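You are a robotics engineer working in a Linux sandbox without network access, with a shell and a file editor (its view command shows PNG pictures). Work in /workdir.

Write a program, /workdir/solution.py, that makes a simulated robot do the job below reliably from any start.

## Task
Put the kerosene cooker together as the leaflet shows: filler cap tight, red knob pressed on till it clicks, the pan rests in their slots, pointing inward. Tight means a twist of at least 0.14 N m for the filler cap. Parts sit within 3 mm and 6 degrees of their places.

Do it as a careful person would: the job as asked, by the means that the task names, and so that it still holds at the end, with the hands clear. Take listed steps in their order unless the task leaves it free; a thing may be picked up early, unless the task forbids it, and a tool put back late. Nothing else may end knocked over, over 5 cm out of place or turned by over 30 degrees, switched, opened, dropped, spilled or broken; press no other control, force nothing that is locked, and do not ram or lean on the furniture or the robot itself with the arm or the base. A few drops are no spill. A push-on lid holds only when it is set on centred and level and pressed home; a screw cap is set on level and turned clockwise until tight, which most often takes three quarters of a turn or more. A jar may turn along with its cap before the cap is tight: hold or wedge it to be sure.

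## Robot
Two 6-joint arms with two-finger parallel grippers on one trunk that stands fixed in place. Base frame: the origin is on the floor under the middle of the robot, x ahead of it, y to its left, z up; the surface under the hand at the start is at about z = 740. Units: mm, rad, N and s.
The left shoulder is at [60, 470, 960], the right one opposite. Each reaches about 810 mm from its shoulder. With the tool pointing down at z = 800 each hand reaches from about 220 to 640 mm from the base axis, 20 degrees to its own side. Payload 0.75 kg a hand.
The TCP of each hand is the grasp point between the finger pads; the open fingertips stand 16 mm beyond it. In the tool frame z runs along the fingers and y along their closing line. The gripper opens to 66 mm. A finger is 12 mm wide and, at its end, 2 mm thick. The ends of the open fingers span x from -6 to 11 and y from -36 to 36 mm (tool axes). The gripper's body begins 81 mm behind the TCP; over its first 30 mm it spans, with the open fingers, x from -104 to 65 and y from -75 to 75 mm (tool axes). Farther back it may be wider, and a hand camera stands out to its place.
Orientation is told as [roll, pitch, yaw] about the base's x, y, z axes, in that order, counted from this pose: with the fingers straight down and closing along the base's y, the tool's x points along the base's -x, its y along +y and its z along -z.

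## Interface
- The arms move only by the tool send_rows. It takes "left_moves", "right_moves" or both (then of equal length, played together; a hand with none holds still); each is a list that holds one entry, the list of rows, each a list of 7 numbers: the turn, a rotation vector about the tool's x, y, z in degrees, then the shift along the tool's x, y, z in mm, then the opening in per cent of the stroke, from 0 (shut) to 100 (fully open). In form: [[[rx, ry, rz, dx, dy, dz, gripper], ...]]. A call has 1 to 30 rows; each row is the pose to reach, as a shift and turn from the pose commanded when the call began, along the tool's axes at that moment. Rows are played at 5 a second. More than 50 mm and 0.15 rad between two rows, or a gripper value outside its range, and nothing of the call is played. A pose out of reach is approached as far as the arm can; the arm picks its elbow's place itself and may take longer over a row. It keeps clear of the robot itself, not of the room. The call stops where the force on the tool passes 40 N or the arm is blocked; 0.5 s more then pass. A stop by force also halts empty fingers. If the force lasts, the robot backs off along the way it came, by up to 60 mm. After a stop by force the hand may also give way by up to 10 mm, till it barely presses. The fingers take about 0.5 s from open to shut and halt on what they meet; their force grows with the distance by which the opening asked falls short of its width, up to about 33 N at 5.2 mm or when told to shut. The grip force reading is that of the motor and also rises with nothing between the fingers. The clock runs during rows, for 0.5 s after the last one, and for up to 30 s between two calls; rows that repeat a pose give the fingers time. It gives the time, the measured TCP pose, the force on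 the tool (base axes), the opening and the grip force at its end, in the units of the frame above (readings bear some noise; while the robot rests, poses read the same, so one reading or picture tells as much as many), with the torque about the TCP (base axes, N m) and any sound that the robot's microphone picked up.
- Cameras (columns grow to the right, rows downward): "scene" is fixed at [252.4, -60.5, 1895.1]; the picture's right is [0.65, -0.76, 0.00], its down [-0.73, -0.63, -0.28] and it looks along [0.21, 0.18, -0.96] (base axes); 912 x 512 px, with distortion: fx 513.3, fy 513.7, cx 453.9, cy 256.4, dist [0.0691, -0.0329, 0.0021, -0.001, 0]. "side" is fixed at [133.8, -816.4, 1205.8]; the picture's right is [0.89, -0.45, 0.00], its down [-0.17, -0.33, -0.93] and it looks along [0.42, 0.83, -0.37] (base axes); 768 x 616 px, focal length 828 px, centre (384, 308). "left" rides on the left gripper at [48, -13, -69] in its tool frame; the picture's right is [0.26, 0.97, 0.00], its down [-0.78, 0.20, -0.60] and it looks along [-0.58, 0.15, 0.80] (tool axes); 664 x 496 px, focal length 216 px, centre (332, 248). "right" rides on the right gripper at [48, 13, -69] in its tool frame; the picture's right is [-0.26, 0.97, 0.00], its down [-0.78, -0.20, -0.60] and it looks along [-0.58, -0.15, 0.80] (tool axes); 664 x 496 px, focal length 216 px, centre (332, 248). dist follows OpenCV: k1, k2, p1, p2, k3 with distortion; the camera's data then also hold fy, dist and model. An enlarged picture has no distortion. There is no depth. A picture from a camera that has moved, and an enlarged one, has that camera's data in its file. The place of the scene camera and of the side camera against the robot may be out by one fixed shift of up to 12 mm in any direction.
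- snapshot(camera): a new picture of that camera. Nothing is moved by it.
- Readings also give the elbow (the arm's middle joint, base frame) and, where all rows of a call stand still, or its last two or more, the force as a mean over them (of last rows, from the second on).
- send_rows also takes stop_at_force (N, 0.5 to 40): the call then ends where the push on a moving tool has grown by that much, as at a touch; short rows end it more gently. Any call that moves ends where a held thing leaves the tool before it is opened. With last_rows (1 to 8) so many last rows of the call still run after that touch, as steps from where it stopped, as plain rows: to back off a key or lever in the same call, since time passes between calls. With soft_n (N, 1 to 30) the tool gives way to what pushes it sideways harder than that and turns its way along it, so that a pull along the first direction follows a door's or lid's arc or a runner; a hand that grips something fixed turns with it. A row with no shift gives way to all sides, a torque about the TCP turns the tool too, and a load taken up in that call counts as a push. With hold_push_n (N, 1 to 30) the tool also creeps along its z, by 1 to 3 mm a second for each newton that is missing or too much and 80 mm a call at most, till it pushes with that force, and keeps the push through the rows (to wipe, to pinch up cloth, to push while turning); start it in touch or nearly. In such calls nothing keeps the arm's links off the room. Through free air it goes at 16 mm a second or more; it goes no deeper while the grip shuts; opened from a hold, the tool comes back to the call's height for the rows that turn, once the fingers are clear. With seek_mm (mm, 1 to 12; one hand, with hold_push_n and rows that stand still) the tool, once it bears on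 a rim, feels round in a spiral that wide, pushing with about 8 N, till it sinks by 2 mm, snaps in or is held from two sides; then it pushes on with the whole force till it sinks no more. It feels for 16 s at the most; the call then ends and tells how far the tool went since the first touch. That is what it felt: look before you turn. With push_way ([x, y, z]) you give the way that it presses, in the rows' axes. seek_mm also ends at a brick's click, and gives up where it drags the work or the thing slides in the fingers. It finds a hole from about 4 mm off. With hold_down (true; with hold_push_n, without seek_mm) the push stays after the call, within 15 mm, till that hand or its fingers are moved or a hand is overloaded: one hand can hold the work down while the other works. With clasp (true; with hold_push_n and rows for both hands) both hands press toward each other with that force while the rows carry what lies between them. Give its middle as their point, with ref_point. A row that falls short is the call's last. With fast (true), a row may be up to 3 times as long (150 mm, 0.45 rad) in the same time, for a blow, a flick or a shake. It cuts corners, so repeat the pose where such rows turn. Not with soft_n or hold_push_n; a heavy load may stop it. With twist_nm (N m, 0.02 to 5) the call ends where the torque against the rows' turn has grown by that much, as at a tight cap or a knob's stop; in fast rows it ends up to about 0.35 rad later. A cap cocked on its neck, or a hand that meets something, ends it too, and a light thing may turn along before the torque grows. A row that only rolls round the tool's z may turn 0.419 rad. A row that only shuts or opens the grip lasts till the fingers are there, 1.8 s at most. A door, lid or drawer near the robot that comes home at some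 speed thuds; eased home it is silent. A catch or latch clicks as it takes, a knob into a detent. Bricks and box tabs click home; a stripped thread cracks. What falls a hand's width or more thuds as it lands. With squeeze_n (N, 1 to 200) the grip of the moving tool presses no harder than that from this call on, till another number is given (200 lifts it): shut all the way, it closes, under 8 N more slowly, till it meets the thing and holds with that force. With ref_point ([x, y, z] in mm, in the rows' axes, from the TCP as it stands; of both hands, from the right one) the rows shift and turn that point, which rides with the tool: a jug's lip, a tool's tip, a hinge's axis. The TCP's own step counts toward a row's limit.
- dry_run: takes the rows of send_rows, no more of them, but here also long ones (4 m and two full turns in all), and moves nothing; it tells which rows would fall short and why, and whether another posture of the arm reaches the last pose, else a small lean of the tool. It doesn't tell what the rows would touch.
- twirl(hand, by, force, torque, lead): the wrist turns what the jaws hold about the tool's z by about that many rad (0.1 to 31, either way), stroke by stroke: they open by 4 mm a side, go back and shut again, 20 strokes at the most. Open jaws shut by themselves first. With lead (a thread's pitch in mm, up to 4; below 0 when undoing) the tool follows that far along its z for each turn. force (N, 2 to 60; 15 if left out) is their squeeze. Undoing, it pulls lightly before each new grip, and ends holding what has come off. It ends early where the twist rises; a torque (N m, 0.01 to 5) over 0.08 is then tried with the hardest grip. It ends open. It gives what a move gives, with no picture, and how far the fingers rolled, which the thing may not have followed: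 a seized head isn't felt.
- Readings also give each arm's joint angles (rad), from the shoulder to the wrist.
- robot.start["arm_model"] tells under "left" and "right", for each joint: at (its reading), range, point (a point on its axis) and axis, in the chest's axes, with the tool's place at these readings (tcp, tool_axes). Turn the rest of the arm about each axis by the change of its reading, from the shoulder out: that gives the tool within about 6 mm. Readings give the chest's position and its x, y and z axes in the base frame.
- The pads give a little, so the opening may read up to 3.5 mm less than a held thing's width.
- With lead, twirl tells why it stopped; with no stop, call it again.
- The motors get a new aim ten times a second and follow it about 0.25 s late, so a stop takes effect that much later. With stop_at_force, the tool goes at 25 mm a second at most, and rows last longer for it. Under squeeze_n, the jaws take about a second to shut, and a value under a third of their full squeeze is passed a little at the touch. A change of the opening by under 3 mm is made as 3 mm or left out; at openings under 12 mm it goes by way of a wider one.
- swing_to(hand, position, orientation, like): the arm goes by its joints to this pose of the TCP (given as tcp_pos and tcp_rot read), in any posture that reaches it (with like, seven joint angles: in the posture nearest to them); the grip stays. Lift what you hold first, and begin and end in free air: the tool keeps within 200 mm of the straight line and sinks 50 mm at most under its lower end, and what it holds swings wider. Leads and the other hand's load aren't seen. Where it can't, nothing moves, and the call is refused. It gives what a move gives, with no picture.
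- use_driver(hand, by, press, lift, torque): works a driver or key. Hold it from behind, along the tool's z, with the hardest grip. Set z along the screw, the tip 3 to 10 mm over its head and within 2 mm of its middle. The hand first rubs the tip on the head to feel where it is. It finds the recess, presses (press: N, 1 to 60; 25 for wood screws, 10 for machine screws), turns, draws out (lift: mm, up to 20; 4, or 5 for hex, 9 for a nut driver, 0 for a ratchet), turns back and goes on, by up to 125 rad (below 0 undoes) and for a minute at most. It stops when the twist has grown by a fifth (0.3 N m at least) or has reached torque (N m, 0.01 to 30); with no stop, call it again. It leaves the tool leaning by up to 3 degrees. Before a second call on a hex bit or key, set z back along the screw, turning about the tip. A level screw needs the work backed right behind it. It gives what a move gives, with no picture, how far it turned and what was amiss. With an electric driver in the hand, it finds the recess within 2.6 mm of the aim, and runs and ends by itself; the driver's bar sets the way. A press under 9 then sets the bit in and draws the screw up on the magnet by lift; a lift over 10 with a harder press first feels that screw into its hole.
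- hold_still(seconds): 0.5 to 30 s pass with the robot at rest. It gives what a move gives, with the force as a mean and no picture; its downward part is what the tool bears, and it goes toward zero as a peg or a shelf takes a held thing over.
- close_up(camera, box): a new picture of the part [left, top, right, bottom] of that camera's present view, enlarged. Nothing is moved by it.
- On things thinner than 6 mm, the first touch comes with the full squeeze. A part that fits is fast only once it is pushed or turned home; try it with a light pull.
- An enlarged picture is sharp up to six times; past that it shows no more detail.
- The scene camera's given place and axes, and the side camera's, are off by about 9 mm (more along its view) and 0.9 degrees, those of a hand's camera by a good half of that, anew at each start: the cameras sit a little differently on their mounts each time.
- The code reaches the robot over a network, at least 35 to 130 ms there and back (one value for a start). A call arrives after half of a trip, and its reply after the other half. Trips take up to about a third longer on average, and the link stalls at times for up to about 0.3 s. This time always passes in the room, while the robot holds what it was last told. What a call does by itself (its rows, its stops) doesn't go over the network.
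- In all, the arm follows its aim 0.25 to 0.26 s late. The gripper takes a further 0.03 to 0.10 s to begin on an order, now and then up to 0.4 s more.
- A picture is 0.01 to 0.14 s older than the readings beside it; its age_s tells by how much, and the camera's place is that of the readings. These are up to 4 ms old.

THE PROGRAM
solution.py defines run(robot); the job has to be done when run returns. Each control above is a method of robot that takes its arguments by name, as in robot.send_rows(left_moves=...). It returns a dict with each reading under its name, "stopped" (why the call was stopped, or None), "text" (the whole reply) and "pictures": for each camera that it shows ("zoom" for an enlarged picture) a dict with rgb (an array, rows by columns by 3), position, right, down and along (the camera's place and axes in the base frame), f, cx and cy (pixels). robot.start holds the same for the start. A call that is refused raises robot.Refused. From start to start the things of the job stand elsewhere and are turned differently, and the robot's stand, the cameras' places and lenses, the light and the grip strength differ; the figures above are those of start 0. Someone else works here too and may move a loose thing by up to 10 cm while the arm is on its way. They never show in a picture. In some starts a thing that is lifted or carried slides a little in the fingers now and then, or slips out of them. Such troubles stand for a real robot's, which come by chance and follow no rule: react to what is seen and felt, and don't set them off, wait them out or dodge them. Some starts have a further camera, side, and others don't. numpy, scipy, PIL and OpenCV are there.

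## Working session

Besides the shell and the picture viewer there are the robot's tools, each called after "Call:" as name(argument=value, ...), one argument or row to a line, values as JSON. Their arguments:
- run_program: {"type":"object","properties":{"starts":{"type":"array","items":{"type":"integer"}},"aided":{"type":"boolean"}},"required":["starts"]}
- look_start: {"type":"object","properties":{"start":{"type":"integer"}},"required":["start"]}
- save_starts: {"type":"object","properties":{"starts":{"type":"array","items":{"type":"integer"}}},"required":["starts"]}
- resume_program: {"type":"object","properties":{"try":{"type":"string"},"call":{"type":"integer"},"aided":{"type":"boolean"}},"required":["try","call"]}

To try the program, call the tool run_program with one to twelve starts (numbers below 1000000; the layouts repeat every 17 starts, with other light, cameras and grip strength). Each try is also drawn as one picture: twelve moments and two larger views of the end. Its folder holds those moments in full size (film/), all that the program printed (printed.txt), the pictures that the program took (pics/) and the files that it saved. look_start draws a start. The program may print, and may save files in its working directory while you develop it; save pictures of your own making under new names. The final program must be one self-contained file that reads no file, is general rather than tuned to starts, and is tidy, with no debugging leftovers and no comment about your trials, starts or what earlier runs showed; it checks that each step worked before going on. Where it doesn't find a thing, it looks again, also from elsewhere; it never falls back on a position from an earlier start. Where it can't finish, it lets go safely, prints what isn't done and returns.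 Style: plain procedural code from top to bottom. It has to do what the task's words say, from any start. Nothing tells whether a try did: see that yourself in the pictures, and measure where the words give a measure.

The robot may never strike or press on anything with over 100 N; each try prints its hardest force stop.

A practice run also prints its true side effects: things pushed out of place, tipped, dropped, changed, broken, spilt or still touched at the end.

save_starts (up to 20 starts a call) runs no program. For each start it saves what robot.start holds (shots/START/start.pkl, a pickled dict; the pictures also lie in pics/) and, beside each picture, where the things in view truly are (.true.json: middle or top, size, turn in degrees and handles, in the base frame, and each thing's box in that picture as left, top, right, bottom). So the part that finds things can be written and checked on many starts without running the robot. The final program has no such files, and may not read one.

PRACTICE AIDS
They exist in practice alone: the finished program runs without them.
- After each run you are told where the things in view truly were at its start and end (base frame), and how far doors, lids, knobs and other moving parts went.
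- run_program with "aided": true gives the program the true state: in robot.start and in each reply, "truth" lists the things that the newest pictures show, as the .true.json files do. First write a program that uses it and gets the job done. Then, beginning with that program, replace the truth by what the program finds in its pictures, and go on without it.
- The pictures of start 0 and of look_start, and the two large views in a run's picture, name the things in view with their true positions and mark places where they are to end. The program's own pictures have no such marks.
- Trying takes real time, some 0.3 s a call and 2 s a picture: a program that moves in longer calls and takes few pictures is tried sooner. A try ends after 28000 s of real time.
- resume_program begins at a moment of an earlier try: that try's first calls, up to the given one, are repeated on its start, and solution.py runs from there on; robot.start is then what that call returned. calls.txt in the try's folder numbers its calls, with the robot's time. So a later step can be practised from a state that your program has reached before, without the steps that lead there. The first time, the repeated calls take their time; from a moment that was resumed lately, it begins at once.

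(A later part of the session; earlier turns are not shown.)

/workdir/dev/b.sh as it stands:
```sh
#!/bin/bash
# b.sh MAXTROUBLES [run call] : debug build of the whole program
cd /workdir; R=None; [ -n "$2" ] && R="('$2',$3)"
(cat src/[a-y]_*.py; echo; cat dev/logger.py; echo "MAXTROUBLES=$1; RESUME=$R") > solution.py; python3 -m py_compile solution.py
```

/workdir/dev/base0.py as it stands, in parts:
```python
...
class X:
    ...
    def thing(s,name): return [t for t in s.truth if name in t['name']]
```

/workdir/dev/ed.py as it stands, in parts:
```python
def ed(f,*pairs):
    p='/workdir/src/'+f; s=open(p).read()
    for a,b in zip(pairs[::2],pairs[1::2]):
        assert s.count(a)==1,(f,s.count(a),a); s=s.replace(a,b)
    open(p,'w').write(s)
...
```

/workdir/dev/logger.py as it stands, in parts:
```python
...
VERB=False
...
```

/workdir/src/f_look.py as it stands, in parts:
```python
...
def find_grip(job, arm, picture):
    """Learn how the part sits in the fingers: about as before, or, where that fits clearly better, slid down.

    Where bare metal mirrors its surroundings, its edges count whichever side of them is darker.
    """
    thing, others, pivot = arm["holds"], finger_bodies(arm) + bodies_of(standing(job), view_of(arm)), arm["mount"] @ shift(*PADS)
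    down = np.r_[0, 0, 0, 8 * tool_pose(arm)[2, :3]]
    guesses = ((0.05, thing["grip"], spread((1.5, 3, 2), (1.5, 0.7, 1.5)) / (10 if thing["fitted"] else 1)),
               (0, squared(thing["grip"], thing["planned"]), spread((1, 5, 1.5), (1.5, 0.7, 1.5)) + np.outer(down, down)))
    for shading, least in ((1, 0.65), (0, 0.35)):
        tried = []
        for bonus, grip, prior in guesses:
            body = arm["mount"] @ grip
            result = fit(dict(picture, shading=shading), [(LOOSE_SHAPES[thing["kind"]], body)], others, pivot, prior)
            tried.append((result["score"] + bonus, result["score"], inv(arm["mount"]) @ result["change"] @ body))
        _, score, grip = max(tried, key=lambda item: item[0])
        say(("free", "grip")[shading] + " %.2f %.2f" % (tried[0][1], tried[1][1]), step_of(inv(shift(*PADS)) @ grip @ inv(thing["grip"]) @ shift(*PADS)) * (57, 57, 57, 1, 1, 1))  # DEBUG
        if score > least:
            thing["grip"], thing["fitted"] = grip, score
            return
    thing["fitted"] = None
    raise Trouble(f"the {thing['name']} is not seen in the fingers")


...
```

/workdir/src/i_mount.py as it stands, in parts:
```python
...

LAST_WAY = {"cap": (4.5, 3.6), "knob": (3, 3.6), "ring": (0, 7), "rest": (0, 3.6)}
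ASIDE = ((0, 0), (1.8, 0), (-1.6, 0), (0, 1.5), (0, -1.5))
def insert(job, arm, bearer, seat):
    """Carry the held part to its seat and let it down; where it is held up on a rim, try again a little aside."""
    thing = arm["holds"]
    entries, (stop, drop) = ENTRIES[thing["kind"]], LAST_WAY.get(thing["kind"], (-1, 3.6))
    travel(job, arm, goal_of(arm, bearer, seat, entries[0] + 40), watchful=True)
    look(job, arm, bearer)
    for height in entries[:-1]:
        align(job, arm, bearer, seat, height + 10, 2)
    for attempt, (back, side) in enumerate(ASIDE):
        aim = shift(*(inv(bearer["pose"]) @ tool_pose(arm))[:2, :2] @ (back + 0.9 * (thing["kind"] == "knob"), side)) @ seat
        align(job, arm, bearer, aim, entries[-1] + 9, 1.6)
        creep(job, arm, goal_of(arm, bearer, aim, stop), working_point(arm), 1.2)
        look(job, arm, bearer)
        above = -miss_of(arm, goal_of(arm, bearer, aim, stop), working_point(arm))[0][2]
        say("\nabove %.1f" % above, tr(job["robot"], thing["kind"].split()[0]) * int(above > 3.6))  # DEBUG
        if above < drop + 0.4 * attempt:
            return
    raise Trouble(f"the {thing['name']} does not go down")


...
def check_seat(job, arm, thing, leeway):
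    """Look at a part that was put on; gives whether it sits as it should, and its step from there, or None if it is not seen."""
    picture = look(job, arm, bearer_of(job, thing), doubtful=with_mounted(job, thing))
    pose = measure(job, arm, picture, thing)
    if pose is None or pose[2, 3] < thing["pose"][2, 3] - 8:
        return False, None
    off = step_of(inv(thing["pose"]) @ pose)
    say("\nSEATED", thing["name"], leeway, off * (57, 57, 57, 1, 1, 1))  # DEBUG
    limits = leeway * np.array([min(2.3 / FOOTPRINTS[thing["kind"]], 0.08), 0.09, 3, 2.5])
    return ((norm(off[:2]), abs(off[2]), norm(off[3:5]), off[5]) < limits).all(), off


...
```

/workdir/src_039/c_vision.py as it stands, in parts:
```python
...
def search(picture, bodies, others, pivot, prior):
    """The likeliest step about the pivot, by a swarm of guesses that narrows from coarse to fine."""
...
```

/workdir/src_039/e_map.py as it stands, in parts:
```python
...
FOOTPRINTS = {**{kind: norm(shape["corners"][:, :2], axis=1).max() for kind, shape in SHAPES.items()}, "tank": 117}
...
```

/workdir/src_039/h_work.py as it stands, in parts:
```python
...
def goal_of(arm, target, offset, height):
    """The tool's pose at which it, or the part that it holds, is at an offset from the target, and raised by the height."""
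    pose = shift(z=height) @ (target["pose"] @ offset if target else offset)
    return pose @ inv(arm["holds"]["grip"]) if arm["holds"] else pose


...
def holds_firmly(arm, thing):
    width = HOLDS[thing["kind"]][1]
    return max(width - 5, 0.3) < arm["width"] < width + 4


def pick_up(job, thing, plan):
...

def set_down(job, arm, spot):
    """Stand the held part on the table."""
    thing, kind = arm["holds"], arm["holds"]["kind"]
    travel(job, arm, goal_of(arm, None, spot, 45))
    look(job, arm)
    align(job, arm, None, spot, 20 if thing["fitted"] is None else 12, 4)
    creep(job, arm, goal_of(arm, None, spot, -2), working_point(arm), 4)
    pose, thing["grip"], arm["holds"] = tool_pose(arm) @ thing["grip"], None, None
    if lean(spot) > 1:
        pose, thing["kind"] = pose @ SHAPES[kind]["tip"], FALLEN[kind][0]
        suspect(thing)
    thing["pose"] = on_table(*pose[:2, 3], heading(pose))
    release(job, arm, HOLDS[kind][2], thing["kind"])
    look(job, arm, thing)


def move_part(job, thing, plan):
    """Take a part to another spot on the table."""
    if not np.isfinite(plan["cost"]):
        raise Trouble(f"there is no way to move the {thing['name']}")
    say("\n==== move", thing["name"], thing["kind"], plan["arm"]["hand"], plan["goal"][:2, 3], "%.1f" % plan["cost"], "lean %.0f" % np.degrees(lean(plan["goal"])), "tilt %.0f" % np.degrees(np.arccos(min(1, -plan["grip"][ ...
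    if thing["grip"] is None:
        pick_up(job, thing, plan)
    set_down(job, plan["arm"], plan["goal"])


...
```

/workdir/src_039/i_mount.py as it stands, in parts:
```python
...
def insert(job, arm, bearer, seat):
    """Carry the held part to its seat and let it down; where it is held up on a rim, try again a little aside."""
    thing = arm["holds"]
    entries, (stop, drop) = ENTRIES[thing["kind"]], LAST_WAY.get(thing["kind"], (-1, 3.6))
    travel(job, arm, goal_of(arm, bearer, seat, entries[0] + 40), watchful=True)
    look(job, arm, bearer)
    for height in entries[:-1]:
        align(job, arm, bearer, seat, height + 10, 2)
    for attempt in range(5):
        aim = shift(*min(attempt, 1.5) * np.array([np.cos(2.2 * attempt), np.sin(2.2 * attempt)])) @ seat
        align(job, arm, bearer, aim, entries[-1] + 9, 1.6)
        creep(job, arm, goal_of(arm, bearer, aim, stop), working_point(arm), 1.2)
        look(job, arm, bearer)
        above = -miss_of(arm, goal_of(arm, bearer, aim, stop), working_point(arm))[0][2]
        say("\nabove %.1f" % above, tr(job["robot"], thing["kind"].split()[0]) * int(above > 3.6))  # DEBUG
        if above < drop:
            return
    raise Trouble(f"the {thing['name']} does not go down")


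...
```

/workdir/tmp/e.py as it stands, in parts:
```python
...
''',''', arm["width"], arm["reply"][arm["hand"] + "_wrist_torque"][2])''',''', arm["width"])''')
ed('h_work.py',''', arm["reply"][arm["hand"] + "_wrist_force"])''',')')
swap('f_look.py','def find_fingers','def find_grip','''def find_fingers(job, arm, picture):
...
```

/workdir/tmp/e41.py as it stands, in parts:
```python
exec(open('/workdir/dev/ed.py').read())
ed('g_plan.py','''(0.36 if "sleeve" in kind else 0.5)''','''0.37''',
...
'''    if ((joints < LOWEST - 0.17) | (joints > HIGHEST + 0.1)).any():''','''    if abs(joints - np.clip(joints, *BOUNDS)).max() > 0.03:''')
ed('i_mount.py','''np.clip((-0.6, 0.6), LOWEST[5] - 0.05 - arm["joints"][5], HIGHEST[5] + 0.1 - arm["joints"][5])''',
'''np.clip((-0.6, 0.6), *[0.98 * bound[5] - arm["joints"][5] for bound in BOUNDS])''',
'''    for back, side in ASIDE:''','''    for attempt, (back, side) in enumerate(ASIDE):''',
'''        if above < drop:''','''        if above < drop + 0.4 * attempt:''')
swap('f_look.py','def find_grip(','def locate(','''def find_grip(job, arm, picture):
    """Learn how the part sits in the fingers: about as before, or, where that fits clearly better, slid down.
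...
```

```bash
cd /workdir; cat > tmp/e42.py <<'EOF'
exec(open('/workdir/dev/ed.py').read())
ed('i_mount.py','''"rest": (0, 3.6)}''','''"rest": (0, 5.2)}''','''    for attempt, (back, side) in enumerate(ASIDE):''','''    for back, side in ASIDE:''',
'''        if above < drop + 0.4 * attempt:''','''        if above < drop:''',
'''    limits = leeway * np.array([min(2.3 / FOOTPRINTS[thing["kind"]], 0.08), 0.09, 3, 2.5])''',
'''    size = FOOTPRINTS[thing["kind"]]
    limits = leeway * np.array([min(2.3 / size, 0.08), 0.09, 3, 2.3 + size / 70])''')
ed('f_look.py','''(0, 0.35)):''','''(0, 0.48)):''','''        if score > least:
            thing["grip"], thing''','''        if score > least and holds_firmly(arm, thing):
            thing["grip"], thing''')
ed('h_work.py','''def set_down(job, arm, spot):
    """Stand the held part on the table."""''','''def set_down(job, arm, spot, height):
    """Stand the held part on the table, feeling the way down from this height on."""''',
'''goal_of(arm, None, spot, 45))''','''goal_of(arm, None, spot, height + 30))''',
'''20 if thing["fitted"] is None else 12, 4)''','''height, 4)''',
'''    """Take a part to another spot on the table."""''','''    """Take a part to another spot on the table; one that is still in the hand after a setback may hang lower than it seems."""''',
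'''    if thing["grip"] is None:
        pick_up(job, thing, plan)
    set_down(job, plan["arm"], plan["goal"])''','''    height = 12 if thing["grip"] is None else 34
    if thing["grip"] is None:
        pick_up(job, thing, plan)
    set_down(job, plan["arm"], plan["goal"], height)''')
EOF
python3 tmp/e42.py; dev/b.sh 7; sed -n '/^def set_down/,/^def drag_tank/p' src/h_work.py | cut -c1-150; grep -B3 -A14 "CHECKPOINT 24 " runs/041_start98/said.txt | tail -12 | cut -c1-260; python3 tmp/tr.py 041_start98 tank 55 58 61 68
```

```text
def set_down(job, arm, spot, height):
    """Stand the held part on the table, feeling the way down from this height on."""
    thing, kind = arm["holds"], arm["holds"]["kind"]
    travel(job, arm, goal_of(arm, None, spot, height + 30))
    look(job, arm)
    align(job, arm, None, spot, height, 4)
    creep(job, arm, goal_of(arm, None, spot, -2), working_point(arm), 4)
    pose, thing["grip"], arm["holds"] = tool_pose(arm) @ thing["grip"], None, None
    if lean(spot) > 1:
        pose, thing["kind"] = pose @ SHAPES[kind]["tip"], FALLEN[kind][0]
        suspect(thing)
    thing["pose"] = on_table(*pose[:2, 3], heading(pose))
    release(job, arm, HOLDS[kind][2], thing["kind"])
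    look(job, arm, thing)


def move_part(job, thing, plan):
    """Take a part to another spot on the table; one that is still in the hand after a setback may hang lower than it seems."""
    if not np.isfinite(plan["cost"]):
        raise Trouble(f"there is no way to move the {thing['name']}")
    say("\n==== move", thing["name"], thing["kind"], plan["arm"]["hand"], plan["goal"][:2, 3], "%.1f" % plan["cost"], "lean %.0f" % np.degrees(lean(pl
    height = 12 if thing["grip"] is None else 34
    if thing["grip"] is None:
        pick_up(job, thing, plan)
    set_down(job, plan["arm"], plan["goal"], height)


def drag_tank(job, drag):
look 28 | tank 10 0.57 1825 [ 0.2 -0.4 -0.1  0.3  3.6 -0.6] | wide sleeve 1 0.74 803 [-0.   0.  -0.  -0.9  0.8  1.4] | 
look 31 | tank 10 0.61 1486 [ 0.1  0.  -0.  -0.3  1.1 -0.9] | wide sleeve 1 0.66 961 [ 0.   0.   0.   0.2 -0.2  0.6] | miss [0.5 0.6 0.9] 0.3 | 
look 34 | tank 10 0.58 1222 [-0.   0.   0.  -0.5  0.5 -0.5] | wide sleeve 1 0.54 1058 [-0.2  0.1 -0.   0.2 -0.3  0.6] | miss [ 1.4 -0.1 -0.4] 0.5 | width 56.2 | 
look 37 | grip 0.59 0.58 [ 0.2  0.8  0.   0.2 -0.1 -0.9] | free 0.70 0.78 [-0.   0.4  0.   0.1 -0.1 -0.9] | tank 10 0.61 1356 [ 0.2 -0.1 -0.   0.1  0.2 -0.5] | 
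look 40 | grip 0.63 0.64 [ 0.1  0.  -0.   0.   0.   0.1] | free 0.81 0.73 [-0.   0.   0.  -0.  -0.   0.1] | tank 10 0.00 0 [0. 0. 0. 0. 0. 0.] | 
look 42 | grip 0.52 0.52 [ 0.2  0.  -0.   0.   0.   0. ] | free 0.76 0.77 [-0.  0. -0. -0.  0.  0.] | tank 10 0.00 0 [0. 0. 0. 0. 0. 0.] | miss [ 0.6 -2.6  0.6] 0.7 | c [  0.6  -2.6 -13.4] 2.4 | c [ -1.2  -0.6 -12.6] 1.3 | c [  0.   -0.1 -10.5] 3.3 | c [ 2.   
look 54 | tank 10 0.11 24 [ 0.  -0.   0.  -0.1 -0.2 -0. ] | wide sleeve 1 0.70 953 [-0.   0.2 -0.   0.4  0.5  0.3] | 
==== drag left (43-123j) [456.6  87.2] | 
look 59 | cap 10 0.68 1481 [-0.5 -0.2 -0.1 -0.9 -2.3  1.9] | tank 1 0.66 2122 [-0.1 -0.2  0.3  1.2  0.2  0.2] | 
look 61 | cap 10 0.60 1133 [-0.   0.  -0.1 -0.7 -0.1 -0.3] | tank 1 0.09 2136 [ 0.  -0.  -0.1 -0.8 -2.6 -0.2] | tank 1 0.11 1955 [ -0.    0.   -1.9 -18.7 -10.3   0.1] | tank 1 0.22 1059 [-0.  -0.  -0.3 -1.4 -2.5 -0.1] | 
TROUBLE 61 the tank is not where it was | 
CHECKPOINT 61 | 
55 [(55, 'tank', [420, 163, 829], 79.0, 0)]
58 [(58, 'tank', [420, 163, 829], 79.0, 0)]
61 [(61, 'tank', [411, 72, 829], 79.0, 0)]
68 [(68, 'tank', [411, 72, 829], 79.0, 0)]
```

```bash
cd /workdir; cat > dev/final.sh <<'EOF'
#!/bin/bash
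# tidy build
cd /workdir; python3 - <<'PY'
import glob,re
s='\n\n\n'.join(open(f).read().strip('\n') for f in sorted(glob.glob('src/[a-y]_*.py')))+'\n'
s=''.join(l for l in s.splitlines(True) if '# DEBUG' not in l)
assert not re.search(r'\b(say|remember|checkpoint|VERB|RESUME|Logged|debug_stop|tr)\b\(?',s.replace('says','')), re.findall(r'.*\b(?:say|remember|checkpoint|VERB|RESUME|Logged|debug_stop|tr)\b.*',s)
open('final.py','w').write(s); compile(s,'final.py','exec'); print(len(s.splitlines()),'lines, longest',max(map(len,s.splitlines())))
PY
EOF
chmod +x dev/final.sh; dev/final.sh; dev/b.sh 7
```

```text
1817 lines, longest 143
```

Call:
run_program(
  starts=[108,109,110,111,112,113,114,115,116,117,118,119],
  aided=true,
)

```text
start 108: the program ran to its end; ended at 2146 s after 1847 calls; force stops 0; side effects: none; picture: runs/042_start108/film.png
truly, at the start (base frame, mm): kerosene cooker tank middle [421.0, -82.0, 829.0], turned 88.0 degrees; narrow flame sleeve middle [709.0, -133.0, 777.0], turned 76.0 degrees; flame spreader middle [624.0, -251.0, 752.0], turned 89.0 degrees; wide flame sleeve middle [566.0, -498.0, 775.0], turned 82.0 degrees; heat drum middle [505.0, -327.0, 780.0], turned 5.0 degrees; cooker top ring middle [534.0, 265.0, 749.0], turned -39.0 degrees; pan rest middle [315.0, 196.0, 757.0], turned 71.0 degrees; pan rest middle [382.0, 93.0, 757.0], turned 147.0 degrees; pan rest middle [354.0, 416.0, 757.0], turned 13.0 degrees; filler cap middle [339.0, -321.0, 749.0], turned -173.0 degrees; wick lever knob middle [613.0, -330.0, 751.0], turned 39.0 degrees
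truly, at the end (base frame, mm): kerosene cooker tank middle [354.0, 9.0, 828.0], turned 8.0 degrees; narrow flame sleeve middle [339.0, 6.0, 856.0], turned -112.0 degrees; flame spreader middle [338.0, 6.0, 899.0], turned -174.0 degrees; wide flame sleeve middle [339.0, 6.0, 854.0], turned 63.0 degrees; heat drum middle [338.0, 6.0, 859.0], turned -31.0 degrees; cooker top ring middle [339.0, 6.0, 914.0], turned -112.0 degrees; pan rest middle [521.0, 392.0, 757.0], turned -29.0 degrees; pan rest middle [285.0, 28.0, 926.0], turned 157.0 degrees; pan rest middle [348.0, -53.0, 926.0], turned -82.0 degrees; filler cap middle [351.0, -81.0, 821.0], turned 166.0 degrees; wick lever knob middle [473.0, 25.0, 813.0], turned 1.0 degrees
Setback with the ring: the left arm stopped: stopped in row 5 (left hand): the held thing left the tool; the commanded pose is now the measured one.
Not done: rest 3

start 109: the program ran to its end; ended at 1138 s after 869 calls; force stops 0; side effects: none; picture: runs/042_start109/film.png
truly, at the start (base frame, mm): kerosene cooker tank middle [486.0, -67.0, 829.0], turned -89.0 degrees; narrow flame sleeve middle [759.0, -264.0, 777.0], turned -142.0 degrees; flame spreader middle [648.0, -388.0, 752.0], turned 80.0 degrees; wide flame sleeve middle [420.0, -257.0, 775.0], turned -107.0 degrees; heat drum middle [497.0, -454.0, 780.0], turned -26.0 degrees; cooker top ring middle [569.0, 235.0, 749.0], turned -22.0 degrees; pan rest middle [419.0, 157.0, 757.0], turned -94.0 degrees; pan rest middle [339.0, 132.0, 757.0], turned -46.0 degrees; pan rest middle [362.0, 371.0, 757.0], turned 140.0 degrees; filler cap middle [515.0, -241.0, 749.0], turned -10.0 degrees; wick lever knob middle [295.0, -202.0, 751.0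], turned -179.0 degrees
truly, at the end (base frame, mm): kerosene cooker tank middle [392.0, 53.0, 828.0], turned -74.0 degrees; narrow flame sleeve middle [389.0, 67.0, 856.0], turned -147.0 degrees; flame spreader middle [388.0, 68.0, 899.0], turned 155.0 degrees; wide flame sleeve middle [389.0, 67.0, 854.0], turned -122.0 degrees; heat drum middle [389.0, 67.0, 859.0], turned 66.0 degrees; cooker top ring middle [388.0, 67.0, 914.0], turned -75.0 degrees; pan rest middle [430.0, 25.0, 926.0], turned -45.0 degrees; pan rest middle [332.0, 52.0, 926.0], turned -165.0 degrees; pan rest middle [402.0, 124.0, 926.0], turned 76.0 degrees; filler cap middle [303.0, 44.0, 821.0], turned 5.0 degrees; wick lever knob middle [424.0, -63.0, 813.0], turned -119.0 degrees
Setback with the rest 3: the left arm stopped: stopped in row 4 (left hand): the held thing left the tool; the commanded pose is now the measured one.

start 110: the program ran to its end; ended at 895 s after 770 calls; force stops 0; side effects: none; picture: runs/042_start110/film.png
truly, at the start (base frame, mm): kerosene cooker tank middle [465.0, -121.0, 829.0], turned -179.0 degrees; narrow flame sleeve middle [431.0, -350.0, 777.0], turned 142.0 degrees; flame spreader middle [562.0, -330.0, 752.0], turned 164.0 degrees; wide flame sleeve middle [681.0, -224.0, 775.0], turned 161.0 degrees; heat drum middle [557.0, -511.0, 780.0], turned -104.0 degrees; cooker top ring middle [577.0, 213.0, 749.0], turned 125.0 degrees; pan rest middle [349.0, 72.0, 757.0], turned 116.0 degrees; pan rest middle [335.0, 214.0, 757.0], turned 127.0 degrees; pan rest middle [318.0, 325.0, 757.0], turned -18.0 degrees; filler cap middle [413.0, -490.0, 749.0], turned -109.0 degrees; wick lever knob middle [363.0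, -431.0, 751.0], turned 69.0 degrees
truly, at the end (base frame, mm): kerosene cooker tank middle [354.0, 35.0, 828.0], turned 130.0 degrees; narrow flame sleeve middle [363.0, 23.0, 856.0], turned -14.0 degrees; flame spreader middle [363.0, 23.0, 899.0], turned 114.0 degrees; wide flame sleeve middle [363.0, 23.0, 854.0], turned 126.0 degrees; heat drum middle [363.0, 23.0, 859.0], turned -170.0 degrees; cooker top ring middle [363.0, 23.0, 914.0], turned 10.0 degrees; pan rest middle [408.0, 60.0, 926.0], turned 39.0 degrees; pan rest middle [308.0, 43.0, 926.0], turned 159.0 degrees; pan rest middle [373.0, -34.0, 926.0], turned -80.0 degrees; filler cap middle [431.0, 80.0, 821.0], turned 36.0 degrees; wick lever knob middle [277.0, 127.0, 813.0], turned 18.0 degrees

start 111: the program ran to its end; ended at 1006 s after 765 calls; force stops 0; side effects: none; picture: runs/042_start111/film.png
truly, at the start (base frame, mm): kerosene cooker tank middle [498.0, 18.0, 829.0], turned 180.0 degrees; narrow flame sleeve middle [451.0, -384.0, 777.0], turned 65.0 degrees; flame spreader middle [283.0, -325.0, 752.0], turned 25.0 degrees; wide flame sleeve middle [552.0, -369.0, 775.0], turned -12.0 degrees; heat drum middle [441.0, -233.0, 780.0], turned -52.0 degrees; cooker top ring middle [487.0, 333.0, 749.0], turned -120.0 degrees; pan rest middle [281.0, 302.0, 757.0], turned -23.0 degrees; pan rest middle [318.0, -92.0, 757.0], turned -82.0 degrees; pan rest middle [283.0, 183.0, 757.0], turned 155.0 degrees; filler cap middle [341.0, -232.0, 749.0], turned -176.0 degrees; wick lever knob middle [374.0, -365.0, 751.0], turned -138.0 degrees
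truly, at the end (base frame, mm): kerosene cooker tank middle [338.0, -7.0, 828.0], turned -121.0 degrees; narrow flame sleeve middle [346.0, 5.0, 856.0], turned 115.0 degrees; flame spreader middle [345.0, 6.0, 899.0], turned -64.0 degrees; wide flame sleeve middle [346.0, 5.0, 854.0], turned 48.0 degrees; heat drum middle [346.0, 5.0, 859.0], turned -97.0 degrees; cooker top ring middle [345.0, 5.0, 914.0], turned -121.0 degrees; pan rest middle [295.0, 35.0, 926.0], turned 149.0 degrees; pan rest middle [345.0, -55.0, 926.0], turned -91.0 degrees; pan rest middle [396.0, 34.0, 926.0], turned 29.0 degrees; filler cap middle [270.0, 51.0, 821.0], turned -117.0 degrees; wick lever knob middle [276.0, -110.0, 813.0], turned -79.0 degrees
Setback with the knob: the knob is not where it was.
Setback with the narrow sleeve: the right arm stopped: stopped in row 5 (right hand): the held thing left the tool; the commanded pose is now the measured one.

start 112: the program ran to its end; ended at 891 s after 734 calls; force stops 0; side effects: none; picture: runs/042_start112/film.png
truly, at the start (base frame, mm): kerosene cooker tank middle [549.0, -51.0, 829.0], turned 6.0 degrees; narrow flame sleeve middle [363.0, -176.0, 777.0], turned -68.0 degrees; flame spreader middle [320.0, -256.0, 752.0], turned 38.0 degrees; wide flame sleeve middle [671.0, -297.0, 775.0], turned 20.0 degrees; heat drum middle [548.0, -284.0, 780.0], turned 59.0 degrees; cooker top ring middle [586.0, 287.0, 749.0], turned -86.0 degrees; pan rest middle [386.0, 299.0, 757.0], turned -55.0 degrees; pan rest middle [306.0, 179.0, 757.0], turned -129.0 degrees; pan rest middle [364.0, 369.0, 757.0], turned 155.0 degrees; filler cap middle [448.0, -298.0, 749.0], turned 8.0 degrees; wick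 lever knob middle [346.0, -394.0, 751.0], turned 7.0 degrees
truly, at the end (base frame, mm): kerosene cooker tank middle [374.0, 86.0, 828.0], turned -127.0 degrees; narrow flame sleeve middle [382.0, 98.0, 856.0], turned -165.0 degrees; flame spreader middle [382.0, 99.0, 899.0], turned -14.0 degrees; wide flame sleeve middle [382.0, 98.0, 854.0], turned 0.0 degrees; heat drum middle [381.0, 98.0, 859.0], turned -37.0 degrees; cooker top ring middle [382.0, 98.0, 914.0], turned -6.0 degrees; pan rest middle [377.0, 39.0, 926.0], turned -96.0 degrees; pan rest middle [437.0, 122.0, 926.0], turned 24.0 degrees; pan rest middle [335.0, 132.0, 926.0], turned 144.0 degrees; filler cap middle [312.0, 151.0, 821.0], turned 47.0 degrees; wick lever knob middle [302.0, -10.0, 813.0], turned 46.0 degrees

start 113: the program ran to its end; ended at 850 s after 689 calls; force stops 0; side effects: none; picture: runs/042_start113/film.png
truly, at the start (base frame, mm): kerosene cooker tank middle [437.0, -16.0, 829.0], turned -90.0 degrees; narrow flame sleeve middle [555.0, -491.0, 777.0], turned -27.0 degrees; flame spreader middle [361.0, -246.0, 752.0], turned 126.0 degrees; wide flame sleeve middle [452.0, -308.0, 775.0], turned -176.0 degrees; heat drum middle [669.0, -270.0, 780.0], turned 174.0 degrees; cooker top ring middle [565.0, 311.0, 749.0], turned 70.0 degrees; pan rest middle [404.0, 273.0, 757.0], turned -57.0 degrees; pan rest middle [617.0, -16.0, 757.0], turned 50.0 degrees; pan rest middle [319.0, 250.0, 757.0], turned 15.0 degrees; filler cap middle [579.0, -338.0, 749.0], turned -170.0 degrees; wick lever knob middle [522.0, -274.0, 751.0], turned -99.0 degrees
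truly, at the end (base frame, mm): kerosene cooker tank middle [349.0, 65.0, 828.0], turned -114.0 degrees; narrow flame sleeve middle [355.0, 78.0, 856.0], turned 8.0 degrees; flame spreader middle [355.0, 77.0, 899.0], turned 146.0 degrees; wide flame sleeve middle [354.0, 77.0, 854.0], turned 174.0 degrees; heat drum middle [354.0, 77.0, 859.0], turned -134.0 degrees; cooker top ring middle [354.0, 77.0, 914.0], turned 6.0 degrees; pan rest middle [299.0, 102.0, 926.0], turned 156.0 degrees; pan rest middle [360.0, 19.0, 926.0], turned -85.0 degrees; pan rest middle [401.0, 112.0, 926.0], turned 36.0 degrees; filler cap middle [274.0, 114.0, 821.0], turned -116.0 degrees; wick lever knob middle [299.0, -45.0, 813.0], turned -63.0 degrees

start 114: the program ran to its end; ended at 1014 s after 835 calls; force stops 0; side effects: none; picture: runs/042_start114/film.png
truly, at the start (base frame, mm): kerosene cooker tank middle [477.0, 12.0, 829.0], turned -99.0 degrees; narrow flame sleeve middle [386.0, -427.0, 777.0], turned 152.0 degrees; flame spreader middle [333.0, -342.0, 752.0], turned 50.0 degrees; wide flame sleeve middle [392.0, -255.0, 775.0], turned 118.0 degrees; heat drum middle [589.0, -283.0, 780.0], turned -60.0 degrees; cooker top ring middle [584.0, 312.0, 749.0], turned -85.0 degrees; pan rest middle [342.0, 219.0, 757.0], turned 76.0 degrees; pan rest middle [310.0, -11.0, 757.0], turned 105.0 degrees; pan rest middle [406.0, 420.0, 757.0], turned 104.0 degrees; filler cap middle [476.0, -319.0, 749.0], turned 70.0 degrees; wick lever knob middle [651.0, -392.0, 751.0], turned 156.0 degrees
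truly, at the end (base frame, mm): kerosene cooker tank middle [373.0, 28.0, 828.0], turned -97.0 degrees; narrow flame sleeve middle [375.0, 42.0, 856.0], turned -159.0 degrees; flame spreader middle [375.0, 42.0, 899.0], turned 13.0 degrees; wide flame sleeve middle [376.0, 42.0, 854.0], turned 110.0 degrees; heat drum middle [376.0, 42.0, 859.0], turned -82.0 degrees; cooker top ring middle [376.0, 42.0, 914.0], turned -97.0 degrees; pan rest middle [411.0, 89.0, 926.0], turned 53.0 degrees; pan rest middle [318.0, 48.0, 926.0], turned 173.0 degrees; pan rest middle [398.0, -12.0, 926.0], turned -67.0 degrees; filler cap middle [288.0, 54.0, 821.0], turned 107.0 degrees; wick lever knob middle [358.0, -91.0, 813.0], turned -165.0 degrees
Setback with the cap: the cap left the fingers.
Setback with the rest 3: the rest 3 slides in the fingers.

start 115: the program ran to its end; ended at 1221 s after 1064 calls; force stops 0; side effects: none; picture: runs/042_start115/film.png
truly, at the start (base frame, mm): kerosene cooker tank middle [420.0, 163.0, 829.0], turned 79.0 degrees; narrow flame sleeve middle [368.0, -84.0, 777.0], turned -107.0 degrees; flame spreader middle [657.0, -241.0, 752.0], turned 122.0 degrees; wide flame sleeve middle [451.0, -77.0, 775.0], turned 102.0 degrees; heat drum middle [590.0, -115.0, 780.0], turned -35.0 degrees; cooker top ring middle [560.0, 487.0, 749.0], turned 88.0 degrees; pan rest middle [634.0, 147.0, 757.0], turned 88.0 degrees; pan rest middle [606.0, 343.0, 757.0], turned -127.0 degrees; pan rest middle [312.0, 421.0, 757.0], turned -166.0 degrees; filler cap middle [345.0, -198.0, 749.0], turned 136.0 degrees; wick lever knob middle [417.0, -162.0, 751.0], turned -47.0 degrees
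truly, at the end (base frame, mm): kerosene cooker tank middle [335.0, 49.0, 828.0], turned 117.0 degrees; narrow flame sleeve middle [342.0, 36.0, 856.0], turned 174.0 degrees; flame spreader middle [341.0, 36.0, 899.0], turned 58.0 degrees; wide flame sleeve middle [341.0, 36.0, 854.0], turned 8.0 degrees; heat drum middle [341.0, 36.0, 859.0], turned 24.0 degrees; cooker top ring middle [342.0, 36.0, 914.0], turned -4.0 degrees; pan rest middle [339.0, -24.0, 926.0], turned -93.0 degrees; pan rest middle [396.0, 62.0, 926.0], turned 26.0 degrees; pan rest middle [293.0, 69.0, 926.0], turned 146.0 degrees; filler cap middle [421.0, 76.0, 821.0], turned 13.0 degrees; wick lever knob middle [281.0, 157.0, 813.0], turned 8.0 degrees
Setback with the drum: the drum slides in the fingers.

start 116: the program ran to its end; ended at 1003 s after 800 calls; force stops 0; side effects: none; picture: runs/042_start116/film.png
truly, at the start (base frame, mm): kerosene cooker tank middle [422.0, -26.0, 829.0], turned -180.0 degrees; narrow flame sleeve middle [273.0, -341.0, 777.0], turned 112.0 degrees; flame spreader middle [471.0, -209.0, 752.0], turned -64.0 degrees; wide flame sleeve middle [387.0, -489.0, 775.0], turned -79.0 degrees; heat drum middle [524.0, -352.0, 780.0], turned 70.0 degrees; cooker top ring middle [490.0, 227.0, 749.0], turned 92.0 degrees; pan rest middle [306.0, 378.0, 757.0], turned 77.0 degrees; pan rest middle [255.0, 205.0, 757.0], turned 8.0 degrees; pan rest middle [337.0, 241.0, 757.0], turned -128.0 degrees; filler cap middle [373.0, -349.0, 749.0], turned -168.0 degrees; wick lever knob middle [672.0, -135.0, 751.0], turned -112.0 degrees; cooker leaflet middle [767.0, 274.0, 873.0], turned -92.0 degrees
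truly, at the end (base frame, mm): kerosene cooker tank middle [338.0, 20.0, 828.0], turned -142.0 degrees; narrow flame sleeve middle [349.0, 28.0, 856.0], turned 140.0 degrees; flame spreader middle [349.0, 28.0, 899.0], turned -173.0 degrees; wide flame sleeve middle [349.0, 28.0, 854.0], turned -9.0 degrees; heat drum middle [349.0, 28.0, 859.0], turned 67.0 degrees; cooker top ring middle [350.0, 28.0, 914.0], turned 99.0 degrees; pan rest middle [314.0, 73.0, 926.0], turned 129.0 degrees; pan rest middle [409.0, 37.0, 926.0], turned 9.0 degrees; pan rest middle [328.0, -28.0, 926.0], turned -111.0 degrees; filler cap middle [294.0, 98.0, 821.0], turned -179.0 degrees; wick lever knob middle [243.0, -55.0, 813.0], turned -29.0 degrees
Setback with the narrow sleeve: the narrow sleeve slides in the fingers.

start 117: the program ran to its end; ended at 1191 s after 906 calls; force stops 0; side effects: none; picture: runs/042_start117/film.png
truly, at the start (base frame, mm): kerosene cooker tank middle [423.0, -32.0, 829.0], turned -88.0 degrees; narrow flame sleeve middle [410.0, -480.0, 777.0], turned -166.0 degrees; flame spreader middle [281.0, -307.0, 752.0], turned -54.0 degrees; wide flame sleeve middle [599.0, -83.0, 775.0], turned -5.0 degrees; heat drum middle [497.0, -309.0, 780.0], turned -62.0 degrees; cooker top ring middle [541.0, 239.0, 749.0], turned -105.0 degrees; pan rest middle [379.0, 190.0, 757.0], turned -148.0 degrees; pan rest middle [261.0, 96.0, 757.0], turned 114.0 degrees; pan rest middle [311.0, 346.0, 757.0], turned 15.0 degrees; filler cap middle [366.0, -289.0, 749.0], turned -179.0 degrees; wick lever knob middle [577.0, -159.0, 751.0], turned -5.0 degrees
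truly, at the end (base frame, mm): kerosene cooker tank middle [372.0, 57.0, 828.0], turned -91.0 degrees; narrow flame sleeve middle [373.0, 71.0, 856.0], turned -143.0 degrees; flame spreader middle [373.0, 72.0, 899.0], turned -162.0 degrees; wide flame sleeve middle [373.0, 71.0, 854.0], turned -23.0 degrees; heat drum middle [373.0, 71.0, 859.0], turned -51.0 degrees; cooker top ring middle [373.0, 71.0, 914.0], turned -91.0 degrees; pan rest middle [401.0, 20.0, 926.0], turned -61.0 degrees; pan rest middle [403.0, 121.0, 926.0], turned 59.0 degrees; pan rest middle [314.0, 73.0, 926.0], turned 179.0 degrees; filler cap middle [284.0, 73.0, 821.0], turned -106.0 degrees; wick lever knob middle [369.0, -64.0, 813.0], turned 39.0 degrees
Setback with the rest 1: the left arm stopped: stopped in row 4 (left hand): the held thing left the tool; the commanded pose is now the measured one.
Setback with the rest 1: the left hand meets something on its way down.

start 118: the program ran to its end; ended at 1254 s after 1060 calls; force stops 0; side effects: none; picture: runs/042_start118/film.png
truly, at the start (base frame, mm): kerosene cooker tank middle [579.0, -34.0, 829.0], turned 7.0 degrees; narrow flame sleeve middle [622.0, -263.0, 777.0], turned -111.0 degrees; flame spreader middle [504.0, -255.0, 752.0], turned -142.0 degrees; wide flame sleeve middle [403.0, -254.0, 775.0], turned -74.0 degrees; heat drum middle [585.0, -467.0, 780.0], turned 106.0 degrees; cooker top ring middle [541.0, 220.0, 749.0], turned -89.0 degrees; pan rest middle [372.0, 81.0, 757.0], turned 40.0 degrees; pan rest middle [539.0, 386.0, 757.0], turned 178.0 degrees; pan rest middle [394.0, 175.0, 757.0], turned 9.0 degrees; filler cap middle [383.0, -76.0, 749.0], turned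 54.0 degrees; wick lever knob middle [379.0, -403.0, 751.0], turned -107.0 degrees
truly, at the end (base frame, mm): kerosene cooker tank middle [380.0, 7.0, 828.0], turned -95.0 degrees; narrow flame sleeve middle [381.0, 21.0, 856.0], turned -131.0 degrees; flame spreader middle [381.0, 21.0, 899.0], turned -162.0 degrees; wide flame sleeve middle [381.0, 21.0, 854.0], turned -79.0 degrees; heat drum middle [381.0, 21.0, 859.0], turned -169.0 degrees; cooker top ring middle [382.0, 21.0, 914.0], turned -96.0 degrees; pan rest middle [416.0, 68.0, 926.0], turned 55.0 degrees; pan rest middle [407.0, -33.0, 926.0], turned -65.0 degrees; pan rest middle [324.0, 27.0, 926.0], turned 174.0 degrees; filler cap middle [294.0, 29.0, 821.0], turned 95.0 degrees; wick lever knob middle [371.0, -113.0, 813.0], turned -55.0 degrees
Setback with the cap: the cap left the fingers.

start 119: the program ran to its end; ended at 1130 s after 902 calls; force stops 0; side effects: none; picture: runs/042_start119/film.png
truly, at the start (base frame, mm): kerosene cooker tank middle [543.0, 134.0, 829.0], turned -13.0 degrees; narrow flame sleeve middle [411.0, -340.0, 777.0], turned -26.0 degrees; flame spreader middle [727.0, -225.0, 752.0], turned -47.0 degrees; wide flame sleeve middle [490.0, -57.0, 775.0], turned -86.0 degrees; heat drum middle [643.0, -96.0, 780.0], turned -105.0 degrees; cooker top ring middle [567.0, 431.0, 749.0], turned 104.0 degrees; pan rest middle [377.0, 454.0, 757.0], turned 131.0 degrees; pan rest middle [330.0, 83.0, 757.0], turned -164.0 degrees; pan rest middle [308.0, 182.0, 757.0], turned -25.0 degrees; filler cap middle [596.0, -240.0, 749.0], turned -21.0 degrees; wick lever knob middle [386.0, -156.0, 751.0], turned -19.0 degrees
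truly, at the end (base frame, mm): kerosene cooker tank middle [362.0, 123.0, 828.0], turned -4.0 degrees; narrow flame sleeve middle [347.0, 124.0, 856.0], turned -61.0 degrees; flame spreader middle [347.0, 124.0, 899.0], turned -67.0 degrees; wide flame sleeve middle [347.0, 123.0, 854.0], turned -137.0 degrees; heat drum middle [347.0, 124.0, 859.0], turned -123.0 degrees; cooker top ring middle [348.0, 124.0, 914.0], turned -4.0 degrees; pan rest middle [344.0, 66.0, 926.0], turned -94.0 degrees; pan rest middle [400.0, 150.0, 926.0], turned 26.0 degrees; pan rest middle [300.0, 156.0, 926.0], turned 146.0 degrees; filler cap middle [342.0, 36.0, 821.0], turned -54.0 degrees; wick lever knob middle [483.0, 115.0, 813.0], turned 127.0 degrees
Setback with the cap: the tank is not where it was.
```

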